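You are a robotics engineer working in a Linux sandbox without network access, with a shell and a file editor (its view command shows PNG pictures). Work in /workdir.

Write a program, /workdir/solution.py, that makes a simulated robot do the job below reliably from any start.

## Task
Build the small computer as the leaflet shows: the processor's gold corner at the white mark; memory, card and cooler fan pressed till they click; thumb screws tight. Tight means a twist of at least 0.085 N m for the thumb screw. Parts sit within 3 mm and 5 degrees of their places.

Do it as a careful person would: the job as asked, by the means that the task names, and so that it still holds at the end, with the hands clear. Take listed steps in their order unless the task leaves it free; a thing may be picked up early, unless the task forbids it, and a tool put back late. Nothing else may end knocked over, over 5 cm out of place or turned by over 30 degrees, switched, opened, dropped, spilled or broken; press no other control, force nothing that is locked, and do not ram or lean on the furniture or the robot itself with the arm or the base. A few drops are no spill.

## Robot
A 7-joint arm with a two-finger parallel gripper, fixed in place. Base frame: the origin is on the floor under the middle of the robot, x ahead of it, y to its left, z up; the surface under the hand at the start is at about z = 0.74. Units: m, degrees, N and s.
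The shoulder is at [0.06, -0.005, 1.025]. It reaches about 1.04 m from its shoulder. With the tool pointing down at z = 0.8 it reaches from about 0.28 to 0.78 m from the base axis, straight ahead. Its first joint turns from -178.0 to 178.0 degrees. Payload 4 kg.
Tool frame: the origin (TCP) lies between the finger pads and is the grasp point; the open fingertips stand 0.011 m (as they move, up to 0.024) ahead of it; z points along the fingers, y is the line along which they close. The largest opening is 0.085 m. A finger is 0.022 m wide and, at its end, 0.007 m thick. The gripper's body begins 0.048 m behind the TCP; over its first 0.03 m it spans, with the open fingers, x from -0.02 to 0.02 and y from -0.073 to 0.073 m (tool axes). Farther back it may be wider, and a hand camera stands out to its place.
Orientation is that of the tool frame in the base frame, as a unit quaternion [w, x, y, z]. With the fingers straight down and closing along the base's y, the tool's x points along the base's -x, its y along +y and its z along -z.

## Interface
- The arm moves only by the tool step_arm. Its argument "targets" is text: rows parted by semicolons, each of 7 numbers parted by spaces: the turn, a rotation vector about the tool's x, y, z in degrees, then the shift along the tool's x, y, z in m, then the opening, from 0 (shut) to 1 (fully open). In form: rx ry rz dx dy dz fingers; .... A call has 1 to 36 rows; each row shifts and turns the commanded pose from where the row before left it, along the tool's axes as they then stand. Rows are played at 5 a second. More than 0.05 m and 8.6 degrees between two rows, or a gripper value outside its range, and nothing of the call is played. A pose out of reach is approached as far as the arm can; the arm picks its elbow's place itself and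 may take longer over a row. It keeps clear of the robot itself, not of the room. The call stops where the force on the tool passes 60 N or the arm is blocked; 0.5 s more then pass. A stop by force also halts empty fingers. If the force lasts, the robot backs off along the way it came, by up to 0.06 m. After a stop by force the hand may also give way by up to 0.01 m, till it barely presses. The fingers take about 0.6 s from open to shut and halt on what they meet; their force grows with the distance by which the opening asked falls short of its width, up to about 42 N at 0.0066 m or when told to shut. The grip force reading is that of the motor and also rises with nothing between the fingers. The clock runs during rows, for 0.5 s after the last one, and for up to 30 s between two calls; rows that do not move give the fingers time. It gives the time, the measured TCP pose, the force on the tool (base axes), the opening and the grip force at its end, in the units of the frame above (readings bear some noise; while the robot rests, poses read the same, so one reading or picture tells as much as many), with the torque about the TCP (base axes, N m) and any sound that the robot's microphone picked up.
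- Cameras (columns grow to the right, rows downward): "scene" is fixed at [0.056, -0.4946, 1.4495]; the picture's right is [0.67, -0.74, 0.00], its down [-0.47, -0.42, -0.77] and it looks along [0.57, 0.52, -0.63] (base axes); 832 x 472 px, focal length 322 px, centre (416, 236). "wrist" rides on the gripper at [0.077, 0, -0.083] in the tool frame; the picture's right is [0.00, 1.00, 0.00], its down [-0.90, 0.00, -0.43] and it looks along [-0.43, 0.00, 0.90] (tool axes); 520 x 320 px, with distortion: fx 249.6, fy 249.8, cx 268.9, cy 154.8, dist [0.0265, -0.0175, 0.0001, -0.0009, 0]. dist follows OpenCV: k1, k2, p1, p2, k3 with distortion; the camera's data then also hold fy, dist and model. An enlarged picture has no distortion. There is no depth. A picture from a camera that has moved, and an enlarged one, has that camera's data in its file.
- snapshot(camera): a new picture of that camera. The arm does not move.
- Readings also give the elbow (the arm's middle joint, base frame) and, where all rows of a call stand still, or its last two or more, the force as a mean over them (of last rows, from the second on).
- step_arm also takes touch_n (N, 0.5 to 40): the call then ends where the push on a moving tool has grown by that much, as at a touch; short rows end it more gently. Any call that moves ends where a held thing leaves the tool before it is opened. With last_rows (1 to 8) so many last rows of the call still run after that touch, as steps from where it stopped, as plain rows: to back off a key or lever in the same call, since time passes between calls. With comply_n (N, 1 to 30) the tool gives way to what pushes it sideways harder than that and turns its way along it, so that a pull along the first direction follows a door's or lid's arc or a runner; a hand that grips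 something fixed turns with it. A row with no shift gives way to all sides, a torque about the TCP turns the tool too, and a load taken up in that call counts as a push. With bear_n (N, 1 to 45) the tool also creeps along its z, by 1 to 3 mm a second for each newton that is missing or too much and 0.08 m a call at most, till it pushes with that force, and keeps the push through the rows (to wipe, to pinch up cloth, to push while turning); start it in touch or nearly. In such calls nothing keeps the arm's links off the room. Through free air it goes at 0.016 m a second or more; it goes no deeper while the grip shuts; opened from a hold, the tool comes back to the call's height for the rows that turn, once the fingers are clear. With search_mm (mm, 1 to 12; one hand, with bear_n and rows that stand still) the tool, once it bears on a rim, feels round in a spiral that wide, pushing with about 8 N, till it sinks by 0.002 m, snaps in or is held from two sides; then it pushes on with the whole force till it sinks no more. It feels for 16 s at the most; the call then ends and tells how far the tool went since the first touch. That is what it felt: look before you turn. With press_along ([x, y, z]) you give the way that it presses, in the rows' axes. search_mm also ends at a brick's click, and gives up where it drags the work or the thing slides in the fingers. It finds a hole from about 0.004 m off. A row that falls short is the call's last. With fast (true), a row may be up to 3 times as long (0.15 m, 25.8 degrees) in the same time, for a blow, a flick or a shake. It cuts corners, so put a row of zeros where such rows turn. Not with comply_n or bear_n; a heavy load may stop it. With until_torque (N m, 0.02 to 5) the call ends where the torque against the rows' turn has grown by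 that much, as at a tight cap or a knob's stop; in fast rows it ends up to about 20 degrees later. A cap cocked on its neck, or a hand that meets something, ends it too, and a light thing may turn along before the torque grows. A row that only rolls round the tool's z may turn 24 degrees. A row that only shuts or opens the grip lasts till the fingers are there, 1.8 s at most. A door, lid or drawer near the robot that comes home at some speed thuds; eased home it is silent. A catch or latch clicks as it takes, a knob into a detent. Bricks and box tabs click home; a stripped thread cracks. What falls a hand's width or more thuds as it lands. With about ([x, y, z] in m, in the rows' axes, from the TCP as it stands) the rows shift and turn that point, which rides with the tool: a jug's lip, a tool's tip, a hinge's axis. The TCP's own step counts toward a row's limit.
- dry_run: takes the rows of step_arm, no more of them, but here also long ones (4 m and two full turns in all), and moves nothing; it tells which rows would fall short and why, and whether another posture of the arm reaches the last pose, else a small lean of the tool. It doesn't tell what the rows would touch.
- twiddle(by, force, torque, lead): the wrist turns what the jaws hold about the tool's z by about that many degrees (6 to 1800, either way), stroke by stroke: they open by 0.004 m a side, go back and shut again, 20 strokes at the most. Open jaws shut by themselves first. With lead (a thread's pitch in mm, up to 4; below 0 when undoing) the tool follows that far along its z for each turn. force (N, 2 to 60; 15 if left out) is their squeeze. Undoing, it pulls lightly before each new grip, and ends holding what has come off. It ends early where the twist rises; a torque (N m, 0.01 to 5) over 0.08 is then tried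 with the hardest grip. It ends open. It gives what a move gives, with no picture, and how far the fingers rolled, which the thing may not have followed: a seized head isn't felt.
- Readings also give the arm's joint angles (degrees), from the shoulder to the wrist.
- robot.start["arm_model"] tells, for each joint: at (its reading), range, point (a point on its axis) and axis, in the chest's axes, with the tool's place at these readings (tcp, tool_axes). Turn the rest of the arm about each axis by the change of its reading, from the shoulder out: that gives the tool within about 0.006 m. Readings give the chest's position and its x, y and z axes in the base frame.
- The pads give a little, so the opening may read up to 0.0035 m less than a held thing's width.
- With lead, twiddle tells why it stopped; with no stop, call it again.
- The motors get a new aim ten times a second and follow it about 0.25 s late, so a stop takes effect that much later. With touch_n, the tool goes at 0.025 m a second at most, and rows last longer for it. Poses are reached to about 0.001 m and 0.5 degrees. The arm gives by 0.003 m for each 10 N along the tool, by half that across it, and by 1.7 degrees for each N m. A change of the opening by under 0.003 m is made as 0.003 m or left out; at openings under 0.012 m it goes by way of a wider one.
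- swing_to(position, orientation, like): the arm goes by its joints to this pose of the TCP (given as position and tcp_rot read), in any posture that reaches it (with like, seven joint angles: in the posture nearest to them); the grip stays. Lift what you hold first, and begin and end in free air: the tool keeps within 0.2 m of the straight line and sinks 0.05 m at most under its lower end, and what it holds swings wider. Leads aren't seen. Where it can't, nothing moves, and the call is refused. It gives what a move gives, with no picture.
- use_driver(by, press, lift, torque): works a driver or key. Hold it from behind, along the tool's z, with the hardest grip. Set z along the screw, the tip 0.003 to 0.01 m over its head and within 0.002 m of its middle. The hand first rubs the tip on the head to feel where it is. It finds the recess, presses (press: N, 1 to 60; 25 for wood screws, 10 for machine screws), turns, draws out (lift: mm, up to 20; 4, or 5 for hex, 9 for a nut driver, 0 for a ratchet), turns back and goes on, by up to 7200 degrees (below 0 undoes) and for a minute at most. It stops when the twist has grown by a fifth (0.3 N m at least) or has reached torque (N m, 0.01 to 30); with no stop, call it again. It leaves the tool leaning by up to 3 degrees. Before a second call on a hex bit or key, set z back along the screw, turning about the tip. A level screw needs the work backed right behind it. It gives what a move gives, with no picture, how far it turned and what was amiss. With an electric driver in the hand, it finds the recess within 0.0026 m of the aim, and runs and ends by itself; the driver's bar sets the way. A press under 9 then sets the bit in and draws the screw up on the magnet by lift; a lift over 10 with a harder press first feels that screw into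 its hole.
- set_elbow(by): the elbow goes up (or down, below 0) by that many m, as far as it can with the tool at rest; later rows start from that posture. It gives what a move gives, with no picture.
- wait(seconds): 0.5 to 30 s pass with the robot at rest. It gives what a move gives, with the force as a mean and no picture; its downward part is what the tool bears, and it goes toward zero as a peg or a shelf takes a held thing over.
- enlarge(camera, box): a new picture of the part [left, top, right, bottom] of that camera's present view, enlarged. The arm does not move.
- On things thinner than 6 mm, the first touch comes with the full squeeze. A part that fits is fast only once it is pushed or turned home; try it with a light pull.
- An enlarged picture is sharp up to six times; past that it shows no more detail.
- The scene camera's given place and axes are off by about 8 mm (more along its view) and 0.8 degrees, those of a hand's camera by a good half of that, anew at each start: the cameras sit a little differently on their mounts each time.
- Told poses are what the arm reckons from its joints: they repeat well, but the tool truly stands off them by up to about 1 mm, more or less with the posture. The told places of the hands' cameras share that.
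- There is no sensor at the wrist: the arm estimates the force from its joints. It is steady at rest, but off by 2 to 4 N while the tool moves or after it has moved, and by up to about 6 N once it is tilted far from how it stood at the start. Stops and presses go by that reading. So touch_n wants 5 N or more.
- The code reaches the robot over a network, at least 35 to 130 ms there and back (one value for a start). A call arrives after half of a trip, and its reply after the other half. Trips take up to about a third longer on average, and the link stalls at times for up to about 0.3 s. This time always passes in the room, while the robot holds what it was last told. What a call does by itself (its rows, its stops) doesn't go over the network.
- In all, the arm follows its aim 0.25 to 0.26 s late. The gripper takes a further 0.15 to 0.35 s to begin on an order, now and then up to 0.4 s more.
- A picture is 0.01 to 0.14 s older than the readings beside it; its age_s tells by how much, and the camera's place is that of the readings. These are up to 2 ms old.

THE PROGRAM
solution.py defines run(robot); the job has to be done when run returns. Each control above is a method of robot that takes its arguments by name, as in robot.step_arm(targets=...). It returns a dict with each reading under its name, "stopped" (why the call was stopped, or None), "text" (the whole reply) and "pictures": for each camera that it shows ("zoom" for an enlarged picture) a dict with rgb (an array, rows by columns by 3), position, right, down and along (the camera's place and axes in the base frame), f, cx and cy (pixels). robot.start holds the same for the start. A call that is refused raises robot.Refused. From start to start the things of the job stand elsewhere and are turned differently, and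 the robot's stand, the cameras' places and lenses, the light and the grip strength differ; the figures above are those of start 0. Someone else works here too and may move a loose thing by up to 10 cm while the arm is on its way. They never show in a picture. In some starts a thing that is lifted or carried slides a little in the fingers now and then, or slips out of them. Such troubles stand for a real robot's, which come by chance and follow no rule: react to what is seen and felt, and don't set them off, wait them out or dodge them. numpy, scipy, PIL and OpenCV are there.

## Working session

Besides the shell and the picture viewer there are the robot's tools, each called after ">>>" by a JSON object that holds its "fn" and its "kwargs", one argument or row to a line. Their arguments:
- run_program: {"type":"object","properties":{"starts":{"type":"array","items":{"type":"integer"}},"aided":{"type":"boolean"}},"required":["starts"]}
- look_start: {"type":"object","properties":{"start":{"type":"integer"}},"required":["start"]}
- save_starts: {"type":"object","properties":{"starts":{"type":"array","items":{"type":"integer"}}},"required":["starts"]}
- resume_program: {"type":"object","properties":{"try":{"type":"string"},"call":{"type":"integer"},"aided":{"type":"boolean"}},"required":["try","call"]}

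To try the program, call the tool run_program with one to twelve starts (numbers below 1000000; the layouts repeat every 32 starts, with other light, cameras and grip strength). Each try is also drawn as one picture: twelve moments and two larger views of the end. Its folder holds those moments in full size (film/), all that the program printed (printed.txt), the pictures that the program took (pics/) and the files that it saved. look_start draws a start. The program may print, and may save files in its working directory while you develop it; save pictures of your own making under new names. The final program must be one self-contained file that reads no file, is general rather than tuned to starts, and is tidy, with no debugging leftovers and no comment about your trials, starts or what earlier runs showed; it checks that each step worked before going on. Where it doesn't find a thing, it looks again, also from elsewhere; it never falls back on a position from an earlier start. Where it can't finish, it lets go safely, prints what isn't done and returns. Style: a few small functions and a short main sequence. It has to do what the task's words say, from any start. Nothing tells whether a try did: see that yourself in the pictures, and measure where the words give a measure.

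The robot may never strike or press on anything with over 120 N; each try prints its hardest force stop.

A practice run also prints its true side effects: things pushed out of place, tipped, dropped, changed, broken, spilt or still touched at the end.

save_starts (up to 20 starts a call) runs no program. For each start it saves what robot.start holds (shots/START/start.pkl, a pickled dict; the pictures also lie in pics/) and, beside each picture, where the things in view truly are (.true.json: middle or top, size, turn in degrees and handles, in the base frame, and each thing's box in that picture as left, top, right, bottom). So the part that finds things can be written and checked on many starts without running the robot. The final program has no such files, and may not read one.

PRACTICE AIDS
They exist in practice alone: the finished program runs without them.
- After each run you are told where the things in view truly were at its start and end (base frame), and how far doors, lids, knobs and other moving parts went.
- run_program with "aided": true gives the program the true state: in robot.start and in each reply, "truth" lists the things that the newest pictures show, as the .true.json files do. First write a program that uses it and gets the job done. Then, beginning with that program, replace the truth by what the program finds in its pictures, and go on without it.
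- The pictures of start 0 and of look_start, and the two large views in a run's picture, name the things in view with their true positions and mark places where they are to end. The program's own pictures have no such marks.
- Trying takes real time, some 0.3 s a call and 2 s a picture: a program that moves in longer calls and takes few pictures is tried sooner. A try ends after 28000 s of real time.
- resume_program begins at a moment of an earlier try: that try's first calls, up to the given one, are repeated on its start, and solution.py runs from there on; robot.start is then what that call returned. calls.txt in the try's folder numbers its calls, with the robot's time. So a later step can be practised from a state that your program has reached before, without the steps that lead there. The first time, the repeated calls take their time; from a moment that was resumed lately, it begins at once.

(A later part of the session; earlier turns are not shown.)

>>> {"fn": "run_program", "kwargs": {
  "starts": [257,259,261,265,269,273,276,278,280,283,285,287]
}}

```text
start 257: the program ran to its end; ended at 1493 s after 548 calls; force stops 0; side effects: none; picture: runs/061_start257/film.png
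truly, at the start (base frame, m): small mainboard middle [0.169, 0.642, 0.768], turned -42.0 degrees; new processor middle [0.189, 0.369, 0.756], turned -20.0 degrees; small heatsink middle [0.118, 0.464, 0.757], turned 137.0 degrees; slim power unit middle [0.475, 0.024, 0.761], turned 41.0 degrees; twin drive cage middle [0.567, 0.265, 0.763], turned -22.0 degrees; small hard drive middle [0.693, 0.149, 0.78], turned -52.0 degrees; small hard drive middle [0.713, 0.122, 0.78], turned -52.0 degrees; white case fan middle [0.825, 0.222, 0.77], turned -140.0 degrees; thumb screw middle [0.309, 0.265, 0.763], turned -43.0 degrees; cooler fan middle [-0.022, 0.545, 0.747], turned -9.0 degrees; blue memory module middle [0.514, 0.108, 0.76], turned -61.0 degrees; blue memory module middle [0.542, 0.123, 0.76], turned -61.0 degrees; network card middle [0.386, 0.189, 0.769], turned -40.0 degrees; memory stand middle [0.528, 0.116, 0.746], turned -61.0 degrees; drive stand middle [0.703, 0.135, 0.751], turned 38.0 degrees; card stand middle [0.385, 0.198, 0.746], turned 50.0 degrees
truly, at the end (base frame, m): small mainboard middle [0.356, 0.462, 0.77], turned -45.0 degrees; small heatsink middle [0.379, 0.465, 0.782], turned 135.0 degrees; slim power unit middle [0.498, 0.337, 0.769], turned -45.0 degrees; twin drive cage middle [0.45, 0.386, 0.779], turned -45.0 degrees; small hard drive middle [0.453, 0.406, 0.794], turned -45.0 degrees; small hard drive middle [0.471, 0.388, 0.794], turned -45.0 degrees; white case fan middle [0.379, 0.314, 0.778], turned -45.0 degrees; thumb screw middle [0.407, 0.342, 0.765], turned -63.0 degrees; thumb screw middle [0.442, 0.439, 0.765], turned -51.0 degrees; thumb screw middle [0.247, 0.462, 0.765], turned -48.0 degrees; cooler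 fan middle [0.379, 0.465, 0.801], turned -45.0 degrees; blue memory module middle [0.334, 0.431, 0.775], turned -45.0 degrees; blue memory module middle [0.318, 0.415, 0.775], turned -45.0 degrees; network card middle [0.34, 0.532, 0.784], turned -45.0 degrees; small computer case middle [0.398, 0.407, 0.775], turned -45.0 degrees; leaflet middle [0.62, 0.504, 0.873], turned -46.0 degrees

start 259: the program ran to its end; ended at 1446 s after 508 calls; force stops 0; side effects: none; picture: runs/061_start259/film.png
truly, at the start (base frame, m): small mainboard middle [0.254, 0.658, 0.768], turned -41.0 degrees; new processor middle [0.188, 0.381, 0.756], turned -25.0 degrees; small heatsink middle [0.165, 0.515, 0.757], turned 174.0 degrees; slim power unit middle [0.644, 0.361, 0.761], turned -134.0 degrees; twin drive cage middle [0.713, 0.221, 0.763], turned -59.0 degrees; small hard drive middle [0.796, 0.176, 0.78], turned -12.0 degrees; small hard drive middle [0.829, 0.169, 0.78], turned -12.0 degrees; white case fan middle [0.596, -0.063, 0.77], turned -47.0 degrees; thumb screw middle [0.307, 0.289, 0.763], turned -60.0 degrees; thumb screw middle [0.328, 0.253, 0.763], turned -60.0 degrees; thumb screw middle [0.349, 0.217, 0.763], turned -60.0 degrees; cooler fan middle [0.054, 0.664, 0.747], turned 8.0 degrees; blue memory module middle [0.529, 0.077, 0.76], turned -74.0 degrees; blue memory module middle [0.56, 0.086, 0.76], turned -74.0 degrees; network card middle [0.373, 0.144, 0.769], turned -33.0 degrees; memory stand middle [0.544, 0.081, 0.746], turned -74.0 degrees
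truly, at the end (base frame, m): small mainboard middle [0.392, 0.427, 0.77], turned -45.0 degrees; small heatsink middle [0.415, 0.43, 0.782], turned -45.0 degrees; slim power unit middle [0.533, 0.302, 0.769], turned -45.0 degrees; twin drive cage middle [0.485, 0.35, 0.779], turned -45.0 degrees; small hard drive middle [0.488, 0.37, 0.794], turned -45.0 degrees; small hard drive middle [0.505, 0.353, 0.794], turned -45.0 degrees; white case fan middle [0.414, 0.278, 0.778], turned -45.0 degrees; thumb screw middle [0.442, 0.306, 0.765], turned -87.0 degrees; thumb screw middle [0.477, 0.403, 0.765], turned -61.0 degrees; thumb screw middle [0.282, 0.427, 0.765], turned -42.0 degrees; cooler fan middle [0.415, 0.43, 0.801], turned -45.0 degrees; blue memory module middle [0.37, 0.396, 0.775], turned -45.0 degrees; blue memory module middle [0.353, 0.38, 0.775], turned -45.0 degrees; network card middle [0.375, 0.497, 0.784], turned -46.0 degrees; small computer case middle [0.433, 0.372, 0.775], turned -45.0 degrees; screw stand middle [0.328, 0.253, 0.748], turned -60.0 degrees

start 261: the program ran to its end; ended at 1619 s after 601 calls; force stops 0; side effects: none; picture: runs/061_start261/film.png
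truly, at the start (base frame, m): small mainboard middle [0.293, 0.6, 0.768], turned -49.0 degrees; new processor middle [0.24, 0.268, 0.756], turned -42.0 degrees; small heatsink middle [0.222, 0.447, 0.757], turned 114.0 degrees; slim power unit middle [0.621, 0.174, 0.761], turned -45.0 degrees; twin drive cage middle [0.674, 0.114, 0.763], turned -35.0 degrees; small hard drive middle [0.749, 0.098, 0.78], turned -46.0 degrees; small hard drive middle [0.772, 0.074, 0.78], turned -46.0 degrees; white case fan middle [0.667, -0.09, 0.77], turned 133.0 degrees; thumb screw middle [0.332, 0.264, 0.763], turned -52.0 degrees; thumb screw middle [0.358, 0.231, 0.763], turned -52.0 degrees; thumb screw middle [0.384, 0.198, 0.763], turned -52.0 degrees; cooler fan middle [0.153, 0.519, 0.747], turned 158.0 degrees; blue memory module middle [0.514, 0.029, 0.76], turned -75.0 degrees; blue memory module middle [0.545, 0.037, 0.76], turned -75.0 degrees; network card middle [0.441, 0.126, 0.769], turned -47.0 degrees; screw stand middle [0.358, 0.231, 0.748], turned -52.0 degrees
truly, at the end (base frame, m): small mainboard middle [0.427, 0.392, 0.77], turned -45.0 degrees; small heatsink middle [0.449, 0.395, 0.782], turned 135.0 degrees; slim power unit middle [0.569, 0.267, 0.769], turned -45.0 degrees; twin drive cage middle [0.521, 0.315, 0.779], turned -45.0 degrees; small hard drive middle [0.524, 0.336, 0.794], turned -45.0 degrees; small hard drive middle [0.542, 0.319, 0.794], turned -45.0 degrees; white case fan middle [0.449, 0.244, 0.778], turned -45.0 degrees; thumb screw middle [0.512, 0.368, 0.765], turned -59.0 degrees; thumb screw middle [0.318, 0.392, 0.765], turned -61.0 degrees; thumb screw middle [0.477, 0.271, 0.765], turned -60.0 degrees; cooler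 fan middle [0.449, 0.395, 0.801], turned 136.0 degrees; blue memory module middle [0.404, 0.361, 0.775], turned -45.0 degrees; blue memory module middle [0.389, 0.345, 0.775], turned -45.0 degrees; network card middle [0.41, 0.462, 0.784], turned -45.0 degrees; small computer case middle [0.468, 0.337, 0.775], turned -45.0 degrees; leaflet middle [0.665, 0.594, 0.873], turned -48.0 degrees

start 265: the program ran to its end; ended at 1538 s after 592 calls; force stops 1, the hardest at 60 N; side effects: none; picture: runs/061_start265/film.png
truly, at the start (base frame, m): small mainboard middle [0.214, 0.666, 0.768], turned -43.0 degrees; new processor middle [0.209, 0.368, 0.756], turned -47.0 degrees; small heatsink middle [0.146, 0.527, 0.757], turned 49.0 degrees; slim power unit middle [0.693, 0.019, 0.761], turned -78.0 degrees; twin drive cage middle [0.67, 0.343, 0.763], turned -17.0 degrees; small hard drive middle [0.716, 0.215, 0.78], turned -43.0 degrees; small hard drive middle [0.741, 0.191, 0.78], turned -43.0 degrees; white case fan middle [0.798, 0.148, 0.77], turned -92.0 degrees; thumb screw middle [0.301, 0.365, 0.763], turned -57.0 degrees; thumb screw middle [0.323, 0.33, 0.763], turned -57.0 degrees; thumb screw middle [0.346, 0.295, 0.763], turned -57.0 degrees; cooler fan middle [0.046, 0.701, 0.747], turned -31.0 degrees; blue memory module middle [0.571, 0.198, 0.76], turned -8.0 degrees; blue memory module middle [0.576, 0.23, 0.76], turned -8.0 degrees; network card middle [0.409, 0.222, 0.769], turned -32.0 degrees; memory stand middle [0.573, 0.214, 0.746], turned -8.0 degrees
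truly, at the end (base frame, m): small mainboard middle [0.392, 0.498, 0.77], turned -45.0 degrees; small heatsink middle [0.415, 0.501, 0.782], turned 135.0 degrees; slim power unit middle [0.534, 0.373, 0.769], turned -45.0 degrees; twin drive cage middle [0.485, 0.421, 0.779], turned -45.0 degrees; small hard drive middle [0.489, 0.441, 0.794], turned -45.0 degrees; small hard drive middle [0.507, 0.424, 0.794], turned -45.0 degrees; white case fan middle [0.414, 0.349, 0.778], turned -45.0 degrees; thumb screw middle [0.442, 0.377, 0.765], turned -91.0 degrees; thumb screw middle [0.477, 0.474, 0.765], turned -88.0 degrees; thumb screw middle [0.282, 0.497, 0.765], turned -34.0 degrees; cooler fan middle [0.415, 0.501, 0.801], turned -44.0 degrees; blue memory module middle [0.369, 0.467, 0.775], turned -45.0 degrees; blue memory module middle [0.353, 0.451, 0.775], turned -45.0 degrees; network card middle [0.375, 0.568, 0.784], turned -45.0 degrees; small computer case middle [0.433, 0.442, 0.775], turned -45.0 degrees; screw stand middle [0.323, 0.33, 0.748], turned -57.0 degrees

start 269: the program ran to its end; ended at 1492 s after 541 calls; force stops 0; side effects: none; picture: runs/061_start269/film.png
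truly, at the start (base frame, m): small mainboard middle [0.566, 0.285, 0.768], turned -114.0 degrees; new processor middle [0.372, 0.139, 0.756], turned -100.0 degrees; small heatsink middle [0.3, 0.216, 0.757], turned -178.0 degrees; slim power unit middle [0.51, -0.263, 0.761], turned 87.0 degrees; twin drive cage middle [0.453, -0.435, 0.763], turned 125.0 degrees; small hard drive middle [0.636, -0.341, 0.78], turned -66.0 degrees; small hard drive middle [0.65, -0.372, 0.78], turned -66.0 degrees; white case fan middle [0.792, -0.393, 0.77], turned -72.0 degrees; thumb screw middle [0.331, 0.013, 0.763], turned -105.0 degrees; thumb screw middle [0.32, -0.028, 0.763], turned -105.0 degrees; thumb screw middle [0.309, -0.068, 0.763], turned -105.0 degrees; cooler fan middle [0.384, 0.353, 0.747], turned -75.0 degrees; blue memory module middle [0.365, -0.29, 0.76], turned -102.0 degrees; blue memory module middle [0.396, -0.297, 0.76], turned -102.0 degrees; network card middle [0.34, -0.145, 0.769], turned -85.0 degrees; small computer case middle [0.519, -0.043, 0.775], turned -90.0 degrees
truly, at the end (base frame, m): small mainboard middle [0.529, 0.026, 0.77], turned -90.0 degrees; small heatsink middle [0.547, 0.011, 0.782], turned -90.0 degrees; slim power unit middle [0.542, -0.164, 0.769], turned -90.0 degrees; twin drive cage middle [0.541, -0.095, 0.779], turned -90.0 degrees; small hard drive middle [0.558, -0.082, 0.794], turned -90.0 degrees; small hard drive middle [0.559, -0.108, 0.794], turned -90.0 degrees; white case fan middle [0.44, -0.095, 0.778], turned 165.0 degrees; thumb screw middle [0.479, -0.096, 0.765], turned -140.0 degrees; thumb screw middle [0.573, -0.052, 0.765], turned -101.0 degrees; thumb screw middle [0.452, 0.102, 0.765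], turned -99.0 degrees; cooler fan middle [0.547, 0.011, 0.801], turned -90.0 degrees; blue memory module middle [0.49, 0.019, 0.775], turned -90.0 degrees; blue memory module middle [0.469, 0.019, 0.775], turned -90.0 degrees; network card middle [0.567, 0.087, 0.784], turned -90.0 degrees; small computer case middle [0.519, -0.043, 0.775], turned -90.0 degrees; card stand middle [0.345, -0.137, 0.746], turned 5.0 degrees

start 273: the program ran to its end; ended at 1711 s after 651 calls; force stops 0; side effects: none; picture: runs/061_start273/film.png
truly, at the start (base frame, m): small mainboard middle [0.279, 0.68, 0.768], turned -50.0 degrees; new processor middle [0.257, 0.346, 0.756], turned -19.0 degrees; small heatsink middle [0.141, 0.52, 0.757], turned 67.0 degrees; slim power unit middle [0.753, -0.01, 0.761], turned 151.0 degrees; twin drive cage middle [0.664, 0.249, 0.763], turned 73.0 degrees; small hard drive middle [0.74, 0.169, 0.78], turned -48.0 degrees; small hard drive middle [0.763, 0.144, 0.78], turned -48.0 degrees; white case fan middle [0.698, 0.046, 0.77], turned 39.0 degrees; thumb screw middle [0.351, 0.336, 0.763], turned -45.0 degrees; thumb screw middle [0.381, 0.306, 0.763], turned -45.0 degrees; thumb screw middle [0.41, 0.276, 0.763], turned -45.0 degrees; cooler fan middle [0.011, 0.595, 0.747], turned -19.0 degrees; blue memory module middle [0.569, 0.131, 0.76], turned -26.0 degrees; blue memory module middle [0.583, 0.16, 0.76], turned -26.0 degrees; network card middle [0.42, 0.172, 0.769], turned -62.0 degrees; processor rest middle [0.257, 0.346, 0.747], turned -19.0 degrees
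truly, at the end (base frame, m): small mainboard middle [0.427, 0.462, 0.77], turned -45.0 degrees; small heatsink middle [0.45, 0.465, 0.782], turned 135.0 degrees; slim power unit middle [0.57, 0.337, 0.769], turned -45.0 degrees; twin drive cage middle [0.521, 0.386, 0.779], turned -45.0 degrees; small hard drive middle [0.524, 0.405, 0.794], turned -45.0 degrees; small hard drive middle [0.542, 0.389, 0.794], turned -45.0 degrees; white case fan middle [0.449, 0.314, 0.778], turned -45.0 degrees; thumb screw middle [0.512, 0.439, 0.765], turned -53.0 degrees; thumb screw middle [0.318, 0.462, 0.765], turned -29.0 degrees; thumb screw middle [0.477, 0.342, 0.765], turned -41.0 degrees; cooler fan middle [0.45, 0.465, 0.801], turned -45.0 degrees; blue memory module middle [0.404, 0.431, 0.775], turned -45.0 degrees; blue memory module middle [0.389, 0.416, 0.775], turned -45.0 degrees; network card middle [0.41, 0.533, 0.784], turned -44.0 degrees; small computer case middle [0.468, 0.407, 0.775], turned -45.0 degrees; screw stand middle [0.381, 0.306, 0.748], turned -45.0 degrees

start 276: the program ran to its end; ended at 1549 s after 574 calls; force stops 0; side effects: none; picture: runs/061_start276/film.png
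truly, at the start (base frame, m): small mainboard middle [0.322, 0.624, 0.768], turned -64.0 degrees; new processor middle [0.295, 0.351, 0.756], turned -62.0 degrees; small heatsink middle [0.215, 0.438, 0.757], turned -147.0 degrees; slim power unit middle [0.707, 0.259, 0.761], turned -44.0 degrees; twin drive cage middle [0.686, 0.122, 0.763], turned -38.0 degrees; small hard drive middle [0.867, 0.211, 0.78], turned -71.0 degrees; small hard drive middle [0.878, 0.179, 0.78], turned -71.0 degrees; white case fan middle [0.806, 0.035, 0.77], turned 122.0 degrees; thumb screw middle [0.311, 0.267, 0.763], turned -21.0 degrees; thumb screw middle [0.351, 0.252, 0.763], turned -21.0 degrees; thumb screw middle [0.39, 0.237, 0.763], turned -21.0 degrees; cooler fan middle [0.082, 0.611, 0.747], turned -13.0 degrees; blue memory module middle [0.555, 0.044, 0.76], turned -59.0 degrees; blue memory module middle [0.582, 0.06, 0.76], turned -59.0 degrees; network card middle [0.476, 0.141, 0.769], turned -29.0 degrees; processor rest middle [0.295, 0.351, 0.747], turned -62.0 degrees
truly, at the end (base frame, m): small mainboard middle [0.462, 0.427, 0.77], turned -45.0 degrees; small heatsink middle [0.485, 0.43, 0.782], turned -45.0 degrees; slim power unit middle [0.604, 0.302, 0.769], turned -45.0 degrees; twin drive cage middle [0.556, 0.351, 0.779], turned -45.0 degrees; small hard drive middle [0.559, 0.371, 0.794], turned -45.0 degrees; small hard drive middle [0.577, 0.354, 0.794], turned -45.0 degrees; white case fan middle [0.484, 0.278, 0.778], turned -45.0 degrees; thumb screw middle [0.353, 0.427, 0.765], turned -38.0 degrees; thumb screw middle [0.548, 0.404, 0.765], turned -25.0 degrees; thumb screw middle [0.513, 0.307, 0.765], turned -42.0 degrees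; cooler fan middle [0.485, 0.43, 0.801], turned -45.0 degrees; blue memory module middle [0.439, 0.396, 0.775], turned -45.0 degrees; blue memory module middle [0.424, 0.381, 0.775], turned -45.0 degrees; network card middle [0.446, 0.498, 0.784], turned -45.0 degrees; small computer case middle [0.504, 0.372, 0.775], turned -45.0 degrees; card stand middle [0.472, 0.15, 0.746], turned 61.0 degrees

start 278: the program ran to its end; ended at 1376 s after 504 calls; force stops 0; side effects: none; picture: runs/061_start278/film.png
truly, at the start (base frame, m): small mainboard middle [0.237, 0.643, 0.768], turned -17.0 degrees; new processor middle [0.201, 0.338, 0.756], turned -64.0 degrees; small heatsink middle [0.147, 0.463, 0.757], turned 71.0 degrees; slim power unit middle [0.615, 0.251, 0.761], turned -46.0 degrees; twin drive cage middle [0.697, 0.207, 0.763], turned -31.0 degrees; small hard drive middle [0.68, 0.07, 0.78], turned -60.0 degrees; small hard drive middle [0.697, 0.041, 0.78], turned -60.0 degrees; white case fan middle [0.868, 0.099, 0.77], turned 174.0 degrees; thumb screw middle [0.287, 0.283, 0.763], turned -67.0 degrees; thumb screw middle [0.304, 0.245, 0.763], turned -67.0 degrees; thumb screw middle [0.32, 0.206, 0.763], turned -67.0 degrees; cooler fan middle [0.05, 0.577, 0.747], turned -89.0 degrees; blue memory module middle [0.513, 0.062, 0.76], turned -57.0 degrees; blue memory module middle [0.54, 0.08, 0.76], turned -57.0 degrees; network card middle [0.407, 0.12, 0.769], turned -37.0 degrees; processor rest middle [0.201, 0.338, 0.747], turned -64.0 degrees
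truly, at the end (base frame, m): small mainboard middle [0.392, 0.427, 0.77], turned -45.0 degrees; small heatsink middle [0.415, 0.43, 0.782], turned 135.0 degrees; slim power unit middle [0.534, 0.303, 0.769], turned -45.0 degrees; twin drive cage middle [0.486, 0.351, 0.779], turned -45.0 degrees; small hard drive middle [0.489, 0.372, 0.794], turned -45.0 degrees; small hard drive middle [0.506, 0.354, 0.794], turned -45.0 degrees; white case fan middle [0.414, 0.278, 0.778], turned -45.0 degrees; thumb screw middle [0.442, 0.307, 0.765], turned -83.0 degrees; thumb screw middle [0.477, 0.404, 0.765], turned -84.0 degrees; thumb screw middle [0.283, 0.427, 0.765], turned -63.0 degrees; cooler fan middle [0.414, 0.43, 0.801], turned -135.0 degrees; blue memory module middle [0.369, 0.395, 0.775], turned -45.0 degrees; blue memory module middle [0.353, 0.38, 0.775], turned -45.0 degrees; network card middle [0.375, 0.497, 0.784], turned -45.0 degrees; small computer case middle [0.433, 0.372, 0.775], turned -45.0 degrees; screw stand middle [0.303, 0.244, 0.748], turned -67.0 degrees

start 280: the program ran to its end; ended at 1383 s after 506 calls; force stops 0; side effects: none; picture: runs/061_start280/film.png
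truly, at the start (base frame, m): small mainboard middle [0.665, 0.191, 0.768], turned -77.0 degrees; new processor middle [0.469, 0.065, 0.756], turned -62.0 degrees; small heatsink middle [0.485, 0.165, 0.757], turned -81.0 degrees; slim power unit middle [0.5, -0.522, 0.761], turned -56.0 degrees; twin drive cage middle [0.645, -0.369, 0.763], turned -100.0 degrees; small hard drive middle [0.798, -0.454, 0.78], turned -92.0 degrees; small hard drive middle [0.797, -0.488, 0.78], turned -92.0 degrees; white case fan middle [0.405, -0.288, 0.77], turned -74.0 degrees; thumb screw middle [0.404, -0.058, 0.763], turned -93.0 degrees; thumb screw middle [0.402, -0.1, 0.763], turned -93.0 degrees; thumb screw middle [0.4, -0.142, 0.763], turned -93.0 degrees; cooler fan middle [0.415, 0.305, 0.747], turned -81.0 degrees; blue memory module middle [0.472, -0.357, 0.76], turned -82.0 degrees; blue memory module middle [0.504, -0.353, 0.76], turned -82.0 degrees; network card middle [0.425, -0.223, 0.769], turned -88.0 degrees; small computer case middle [0.619, -0.093, 0.775], turned -90.0 degrees
truly, at the end (base frame, m): small mainboard middle [0.629, -0.025, 0.77], turned -90.0 degrees; small heatsink middle [0.647, -0.039, 0.782], turned 90.0 degrees; slim power unit middle [0.642, -0.213, 0.769], turned -90.0 degrees; twin drive cage middle [0.641, -0.145, 0.779], turned -90.0 degrees; small hard drive middle [0.658, -0.133, 0.794], turned -90.0 degrees; small hard drive middle [0.657, -0.158, 0.794], turned -90.0 degrees; white case fan middle [0.539, -0.146, 0.778], turned -90.0 degrees; thumb screw middle [0.552, 0.052, 0.765], turned -111.0 degrees; thumb screw middle [0.673, -0.102, 0.765], turned -101.0 degrees; thumb screw middle [0.579, -0.146, 0.765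], turned -109.0 degrees; cooler fan middle [0.647, -0.039, 0.801], turned -90.0 degrees; blue memory module middle [0.591, -0.03, 0.775], turned -90.0 degrees; blue memory module middle [0.569, -0.03, 0.775], turned -90.0 degrees; network card middle [0.667, 0.037, 0.784], turned -90.0 degrees; small computer case middle [0.619, -0.093, 0.775], turned -90.0 degrees; card stand middle [0.431, -0.216, 0.746], turned 2.0 degrees

start 283: the program ran to its end; ended at 1708 s after 642 calls; force stops 0; side effects: none; picture: runs/061_start283/film.png
truly, at the start (base frame, m): small mainboard middle [0.564, 0.136, 0.768], turned -98.0 degrees; new processor middle [0.312, -0.045, 0.756], turned -81.0 degrees; small heatsink middle [0.366, 0.136, 0.757], turned -88.0 degrees; slim power unit middle [0.559, -0.368, 0.761], turned -81.0 degrees; twin drive cage middle [0.496, -0.489, 0.763], turned -91.0 degrees; small hard drive middle [0.656, -0.525, 0.78], turned -52.0 degrees; small hard drive middle [0.677, -0.552, 0.78], turned -52.0 degrees; white case fan middle [0.479, -0.603, 0.77], turned 72.0 degrees; thumb screw middle [0.318, -0.126, 0.763], turned -56.0 degrees; thumb screw middle [0.341, -0.161, 0.763], turned -56.0 degrees; thumb screw middle [0.365, -0.196, 0.763], turned -56.0 degrees; cooler fan middle [0.423, 0.331, 0.747], turned 134.0 degrees; blue memory module middle [0.319, -0.408, 0.76], turned -90.0 degrees; blue memory module middle [0.351, -0.408, 0.76], turned -90.0 degrees; network card middle [0.318, -0.277, 0.769], turned -92.0 degrees; processor rest middle [0.312, -0.045, 0.747], turned -81.0 degrees
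truly, at the end (base frame, m): small mainboard middle [0.528, -0.075, 0.77], turned -90.0 degrees; small heatsink middle [0.546, -0.089, 0.782], turned 90.0 degrees; slim power unit middle [0.541, -0.263, 0.769], turned -90.0 degrees; twin drive cage middle [0.541, -0.195, 0.779], turned -90.0 degrees; small hard drive middle [0.557, -0.183, 0.794], turned -90.0 degrees; small hard drive middle [0.557, -0.208, 0.794], turned -90.0 degrees; white case fan middle [0.439, -0.196, 0.778], turned -90.0 degrees; thumb screw middle [0.451, 0.002, 0.765], turned 148.0 degrees; thumb screw middle [0.479, -0.196, 0.765], turned -67.0 degrees; cooler fan middle [0.546, -0.089, 0.801], turned 91.0 degrees; blue memory module middle [0.49, -0.081, 0.775], turned -90.0 degrees; blue memory module middle [0.467, -0.081, 0.775], turned -90.0 degrees; network card middle [0.565, -0.013, 0.784], turned -90.0 degrees; drive stand middle [0.666, -0.539, 0.751], turned 39.0 degrees; memory stand middle [0.335, -0.408, 0.746], turned -90.0 degrees; leaflet middle [0.833, -0.226, 0.873], turned -104.0 degrees

start 285: the program ran to its end; ended at 1766 s after 649 calls; force stops 0; side effects: none; picture: runs/061_start285/film.png
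truly, at the start (base frame, m): small mainboard middle [0.262, 0.738, 0.768], turned -55.0 degrees; new processor middle [0.213, 0.41, 0.756], turned -35.0 degrees; small heatsink middle [0.109, 0.522, 0.757], turned 162.0 degrees; slim power unit middle [0.747, 0.027, 0.761], turned 86.0 degrees; twin drive cage middle [0.638, 0.435, 0.763], turned 44.0 degrees; small hard drive middle [0.636, 0.235, 0.78], turned -52.0 degrees; small hard drive middle [0.657, 0.208, 0.78], turned -52.0 degrees; white case fan middle [0.508, 0.091, 0.77], turned -79.0 degrees; thumb screw middle [0.33, 0.295, 0.763], turned -21.0 degrees; thumb screw middle [0.369, 0.28, 0.763], turned -21.0 degrees; cooler fan middle [0.022, 0.608, 0.747], turned 174.0 degrees; blue memory module middle [0.517, 0.163, 0.76], turned -42.0 degrees; blue memory module middle [0.539, 0.187, 0.76], turned -42.0 degrees; network card middle [0.387, 0.2, 0.769], turned -39.0 degrees; memory stand middle [0.528, 0.175, 0.746], turned -42.0 degrees; card stand middle [0.385, 0.209, 0.746], turned 51.0 degrees
truly, at the end (base frame, m): small mainboard middle [0.391, 0.498, 0.77], turned -45.0 degrees; small heatsink middle [0.414, 0.502, 0.782], turned 135.0 degrees; slim power unit middle [0.533, 0.373, 0.769], turned -45.0 degrees; twin drive cage middle [0.485, 0.422, 0.779], turned -45.0 degrees; small hard drive middle [0.489, 0.442, 0.794], turned -45.0 degrees; small hard drive middle [0.506, 0.425, 0.794], turned -45.0 degrees; white case fan middle [0.413, 0.35, 0.778], turned -45.0 degrees; thumb screw middle [0.282, 0.498, 0.765], turned -9.0 degrees; thumb screw middle [0.477, 0.475, 0.765], turned -26.0 degrees; thumb screw middle [0.442, 0.377, 0.765], turned -25.0 degrees; cooler fan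 middle [0.414, 0.502, 0.801], turned 136.0 degrees; blue memory module middle [0.368, 0.467, 0.775], turned -45.0 degrees; blue memory module middle [0.353, 0.452, 0.775], turned -45.0 degrees; network card middle [0.374, 0.569, 0.784], turned -45.0 degrees; small computer case middle [0.433, 0.443, 0.775], turned -45.0 degrees; leaflet middle [0.703, 0.617, 0.873], turned -43.0 degrees

start 287: the program ran to its end; ended at 2196 s after 849 calls; force stops 0; side effects: none; picture: runs/061_start287/film.png
truly, at the start (base frame, m): small mainboard middle [0.285, 0.661, 0.768], turned -40.0 degrees; new processor middle [0.22, 0.388, 0.756], turned -51.0 degrees; small heatsink middle [0.18, 0.492, 0.757], turned 148.0 degrees; slim power unit middle [0.619, 0.253, 0.761], turned -49.0 degrees; twin drive cage middle [0.712, 0.209, 0.763], turned -31.0 degrees; small hard drive middle [0.805, 0.195, 0.78], turned -59.0 degrees; small hard drive middle [0.823, 0.166, 0.78], turned -59.0 degrees; white case fan middle [0.702, 0.377, 0.77], turned 133.0 degrees; thumb screw middle [0.282, 0.322, 0.763], turned -38.0 degrees; thumb screw middle [0.315, 0.296, 0.763], turned -38.0 degrees; thumb screw middle [0.348, 0.269, 0.763], turned -38.0 degrees; cooler fan middle [0.057, 0.656, 0.747], turned -158.0 degrees; blue memory module middle [0.535, 0.114, 0.76], turned -66.0 degrees; blue memory module middle [0.565, 0.127, 0.76], turned -66.0 degrees; network card middle [0.426, 0.159, 0.769], turned -33.0 degrees; processor rest middle [0.22, 0.388, 0.747], turned -51.0 degrees
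truly, at the end (base frame, m): small mainboard middle [0.427, 0.462, 0.77], turned -45.0 degrees; small heatsink middle [0.45, 0.466, 0.782], turned 135.0 degrees; slim power unit middle [0.568, 0.336, 0.769], turned -45.0 degrees; twin drive cage middle [0.52, 0.386, 0.779], turned -45.0 degrees; small hard drive middle [0.523, 0.406, 0.794], turned -45.0 degrees; small hard drive middle [0.541, 0.389, 0.794], turned -45.0 degrees; white case fan middle [0.449, 0.313, 0.778], turned -45.0 degrees; thumb screw middle [0.512, 0.439, 0.765], turned -57.0 degrees; thumb screw middle [0.318, 0.463, 0.765], turned -33.0 degrees; thumb screw middle [0.476, 0.341, 0.765], turned -64.0 degrees; cooler fan middle [0.45, 0.466, 0.801], turned 135.0 degrees; blue memory module middle [0.404, 0.431, 0.775], turned -45.0 degrees; blue memory module middle [0.389, 0.416, 0.775], turned -45.0 degrees; network card middle [0.41, 0.533, 0.784], turned -45.0 degrees; small computer case middle [0.468, 0.407, 0.775], turned -45.0 degrees; screw stand middle [0.315, 0.296, 0.748], turned -38.0 degrees
```

```bash
cd /workdir; cp solution.py tmp/final_061.py; rm -rf tmp/src_061; cp -r src tmp/src_061; for s in 257 259 261 265 269 273 276 278 280 283 285 287; do echo "$s: $(cat runs/061_start$s/printed.txt | head -5 | cut -c1-200)"; done; ls runs/061_start269 runs/061_start269/film; ls runs/061_start269/pics | wc -l; tail -150 runs/061_start269/calls.txt | cut -c1-150
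```

```text
257: 
259: 
261: 
265: 
269: 
273: 
276: 
278: 
280: 
283: 
285: 
287: 
runs/061_start269:
calls.txt
film
film.png
pics
printed.txt
solution.py

runs/061_start269/film:
00_0s.png
01_24s.png
02_66s.png
03_95s.png
04_125s.png
05_234s.png
06_428s.png
07_603s.png
08_746s.png
09_920s.png
10_1246s.png
11_1492s.png
384
392 1018.3 s step_arm
393 1019.4 s step_arm
394 1021.0 s step_arm
395 1023.2 s step_arm
396 1027.0 s step_arm
397 1027.1 s enlarge
398 1027.2 s enlarge
399 1027.2 s enlarge
400 1028.3 s enlarge
401 1030.6 s step_arm
402 1033.4 s step_arm
403 1035.1 s step_arm
404 1037.3 s step_arm
405 1038.8 s step_arm
406 1084.5 s twiddle
407 1085.7 s step_arm
408 1086.8 s step_arm
409 1088.0 s step_arm
410 1134.5 s twiddle
411 1135.6 s step_arm
412 1136.8 s step_arm
413 1183.2 s twiddle
414 1184.3 s step_arm
415 1185.5 s step_arm
416 1186.7 s step_arm
417 1187.8 s step_arm
418 1189.0 s step_arm
419 1228.1 s twiddle
420 1240.1 s twiddle
421 1241.2 s step_arm
422 1243.2 s step_arm
423 1245.0 s step_arm
424 1245.0 s enlarge
425 1246.1 s enlarge
426 1246.1 s enlarge
427 1246.2 s enlarge
428 1253.6 s step_arm
429 1253.7 s enlarge
430 1261.7 s step_arm
431 1261.7 s enlarge
432 1263.1 s step_arm
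433 1267.6 s step_arm
434 1268.8 s step_arm
435 1270.0 s step_arm
436 1271.1 s step_arm
437 1272.7 s step_arm
438 1272.8 s enlarge
439 1275.2 s step_arm
440 1281.0 s step_arm
441 1283.6 s step_arm
442 1285.0 s step_arm
443 1288.6 s step_arm
444 1289.5 s step_arm
445 1294.7 s step_arm
446 1294.8 s enlarge
447 1297.5 s step_arm
448 1297.6 s enlarge
449 1300.6 s step_arm
450 1300.6 s enlarge
451 1303.4 s step_arm
452 1303.5 s enlarge
453 1316.5 s step_arm
454 1319.1 s step_arm
455 1319.1 s enlarge
456 1321.9 s step_arm
457 1322.0 s enlarge
458 1325.0 s step_arm
459 1325.0 s enlarge
460 1327.8 s step_arm
461 1327.8 s enlarge
462 1345.9 s step_arm
463 1346.0 s enlarge
464 1347.2 s step_arm
465 1351.0 s step_arm
466 1352.2 s step_arm
467 1353.4 s step_arm
468 1354.5 s step_arm
469 1355.7 s step_arm
470 1356.8 s step_arm
471 1358.4 s step_arm
472 1360.6 s step_arm
473 1368.5 s step_arm
474 1370.3 s step_arm
475 1370.4 s enlarge
476 1370.4 s enlarge
477 1370.5 s enlarge
478 1372.8 s enlarge
479 1374.8 s step_arm
480 1376.0 s step_arm
481 1377.2 s step_arm
482 1378.3 s step_arm
483 1384.6 s step_arm
484 1386.3 s step_arm
485 1388.7 s step_arm
486 1390.5 s step_arm
487 1390.5 s enlarge
488 1391.2 s enlarge
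489 1391.3 s enlarge
490 1391.4 s enlarge
491 1399.2 s step_arm
492 1399.3 s enlarge
493 1406.3 s step_arm
494 1406.4 s enlarge
495 1407.7 s step_arm
496 1410.4 s step_arm
497 1411.6 s step_arm
498 1413.4 s step_arm
499 1415.6 s step_arm
500 1420.0 s step_arm
501 1420.0 s enlarge
502 1420.1 s enlarge
503 1420.2 s enlarge
504 1421.3 s enlarge
505 1423.9 s step_arm
506 1425.1 s step_arm
507 1432.9 s step_arm
508 1434.8 s step_arm
509 1436.8 s step_arm
510 1439.0 s step_arm
511 1440.7 s step_arm
512 1440.8 s enlarge
513 1442.2 s enlarge
514 1442.3 s enlarge
515 1442.3 s enlarge
516 1446.8 s step_arm
517 1446.8 s enlarge
518 1453.3 s step_arm
519 1453.4 s enlarge
520 1454.7 s step_arm
521 1457.5 s step_arm
522 1458.6 s step_arm
523 1460.2 s step_arm
524 1462.3 s step_arm
525 1467.1 s step_arm
526 1467.1 s enlarge
527 1467.2 s enlarge
528 1467.2 s enlarge
529 1468.4 s enlarge
530 1471.3 s step_arm
531 1472.5 s step_arm
532 1480.2 s step_arm
533 1482.1 s step_arm
534 1483.7 s step_arm
535 1485.8 s step_arm
536 1487.6 s step_arm
537 1487.7 s enlarge
538 1489.2 s enlarge
539 1489.3 s enlarge
540 1489.4 s enlarge
541 1492.1 s step_arm
```

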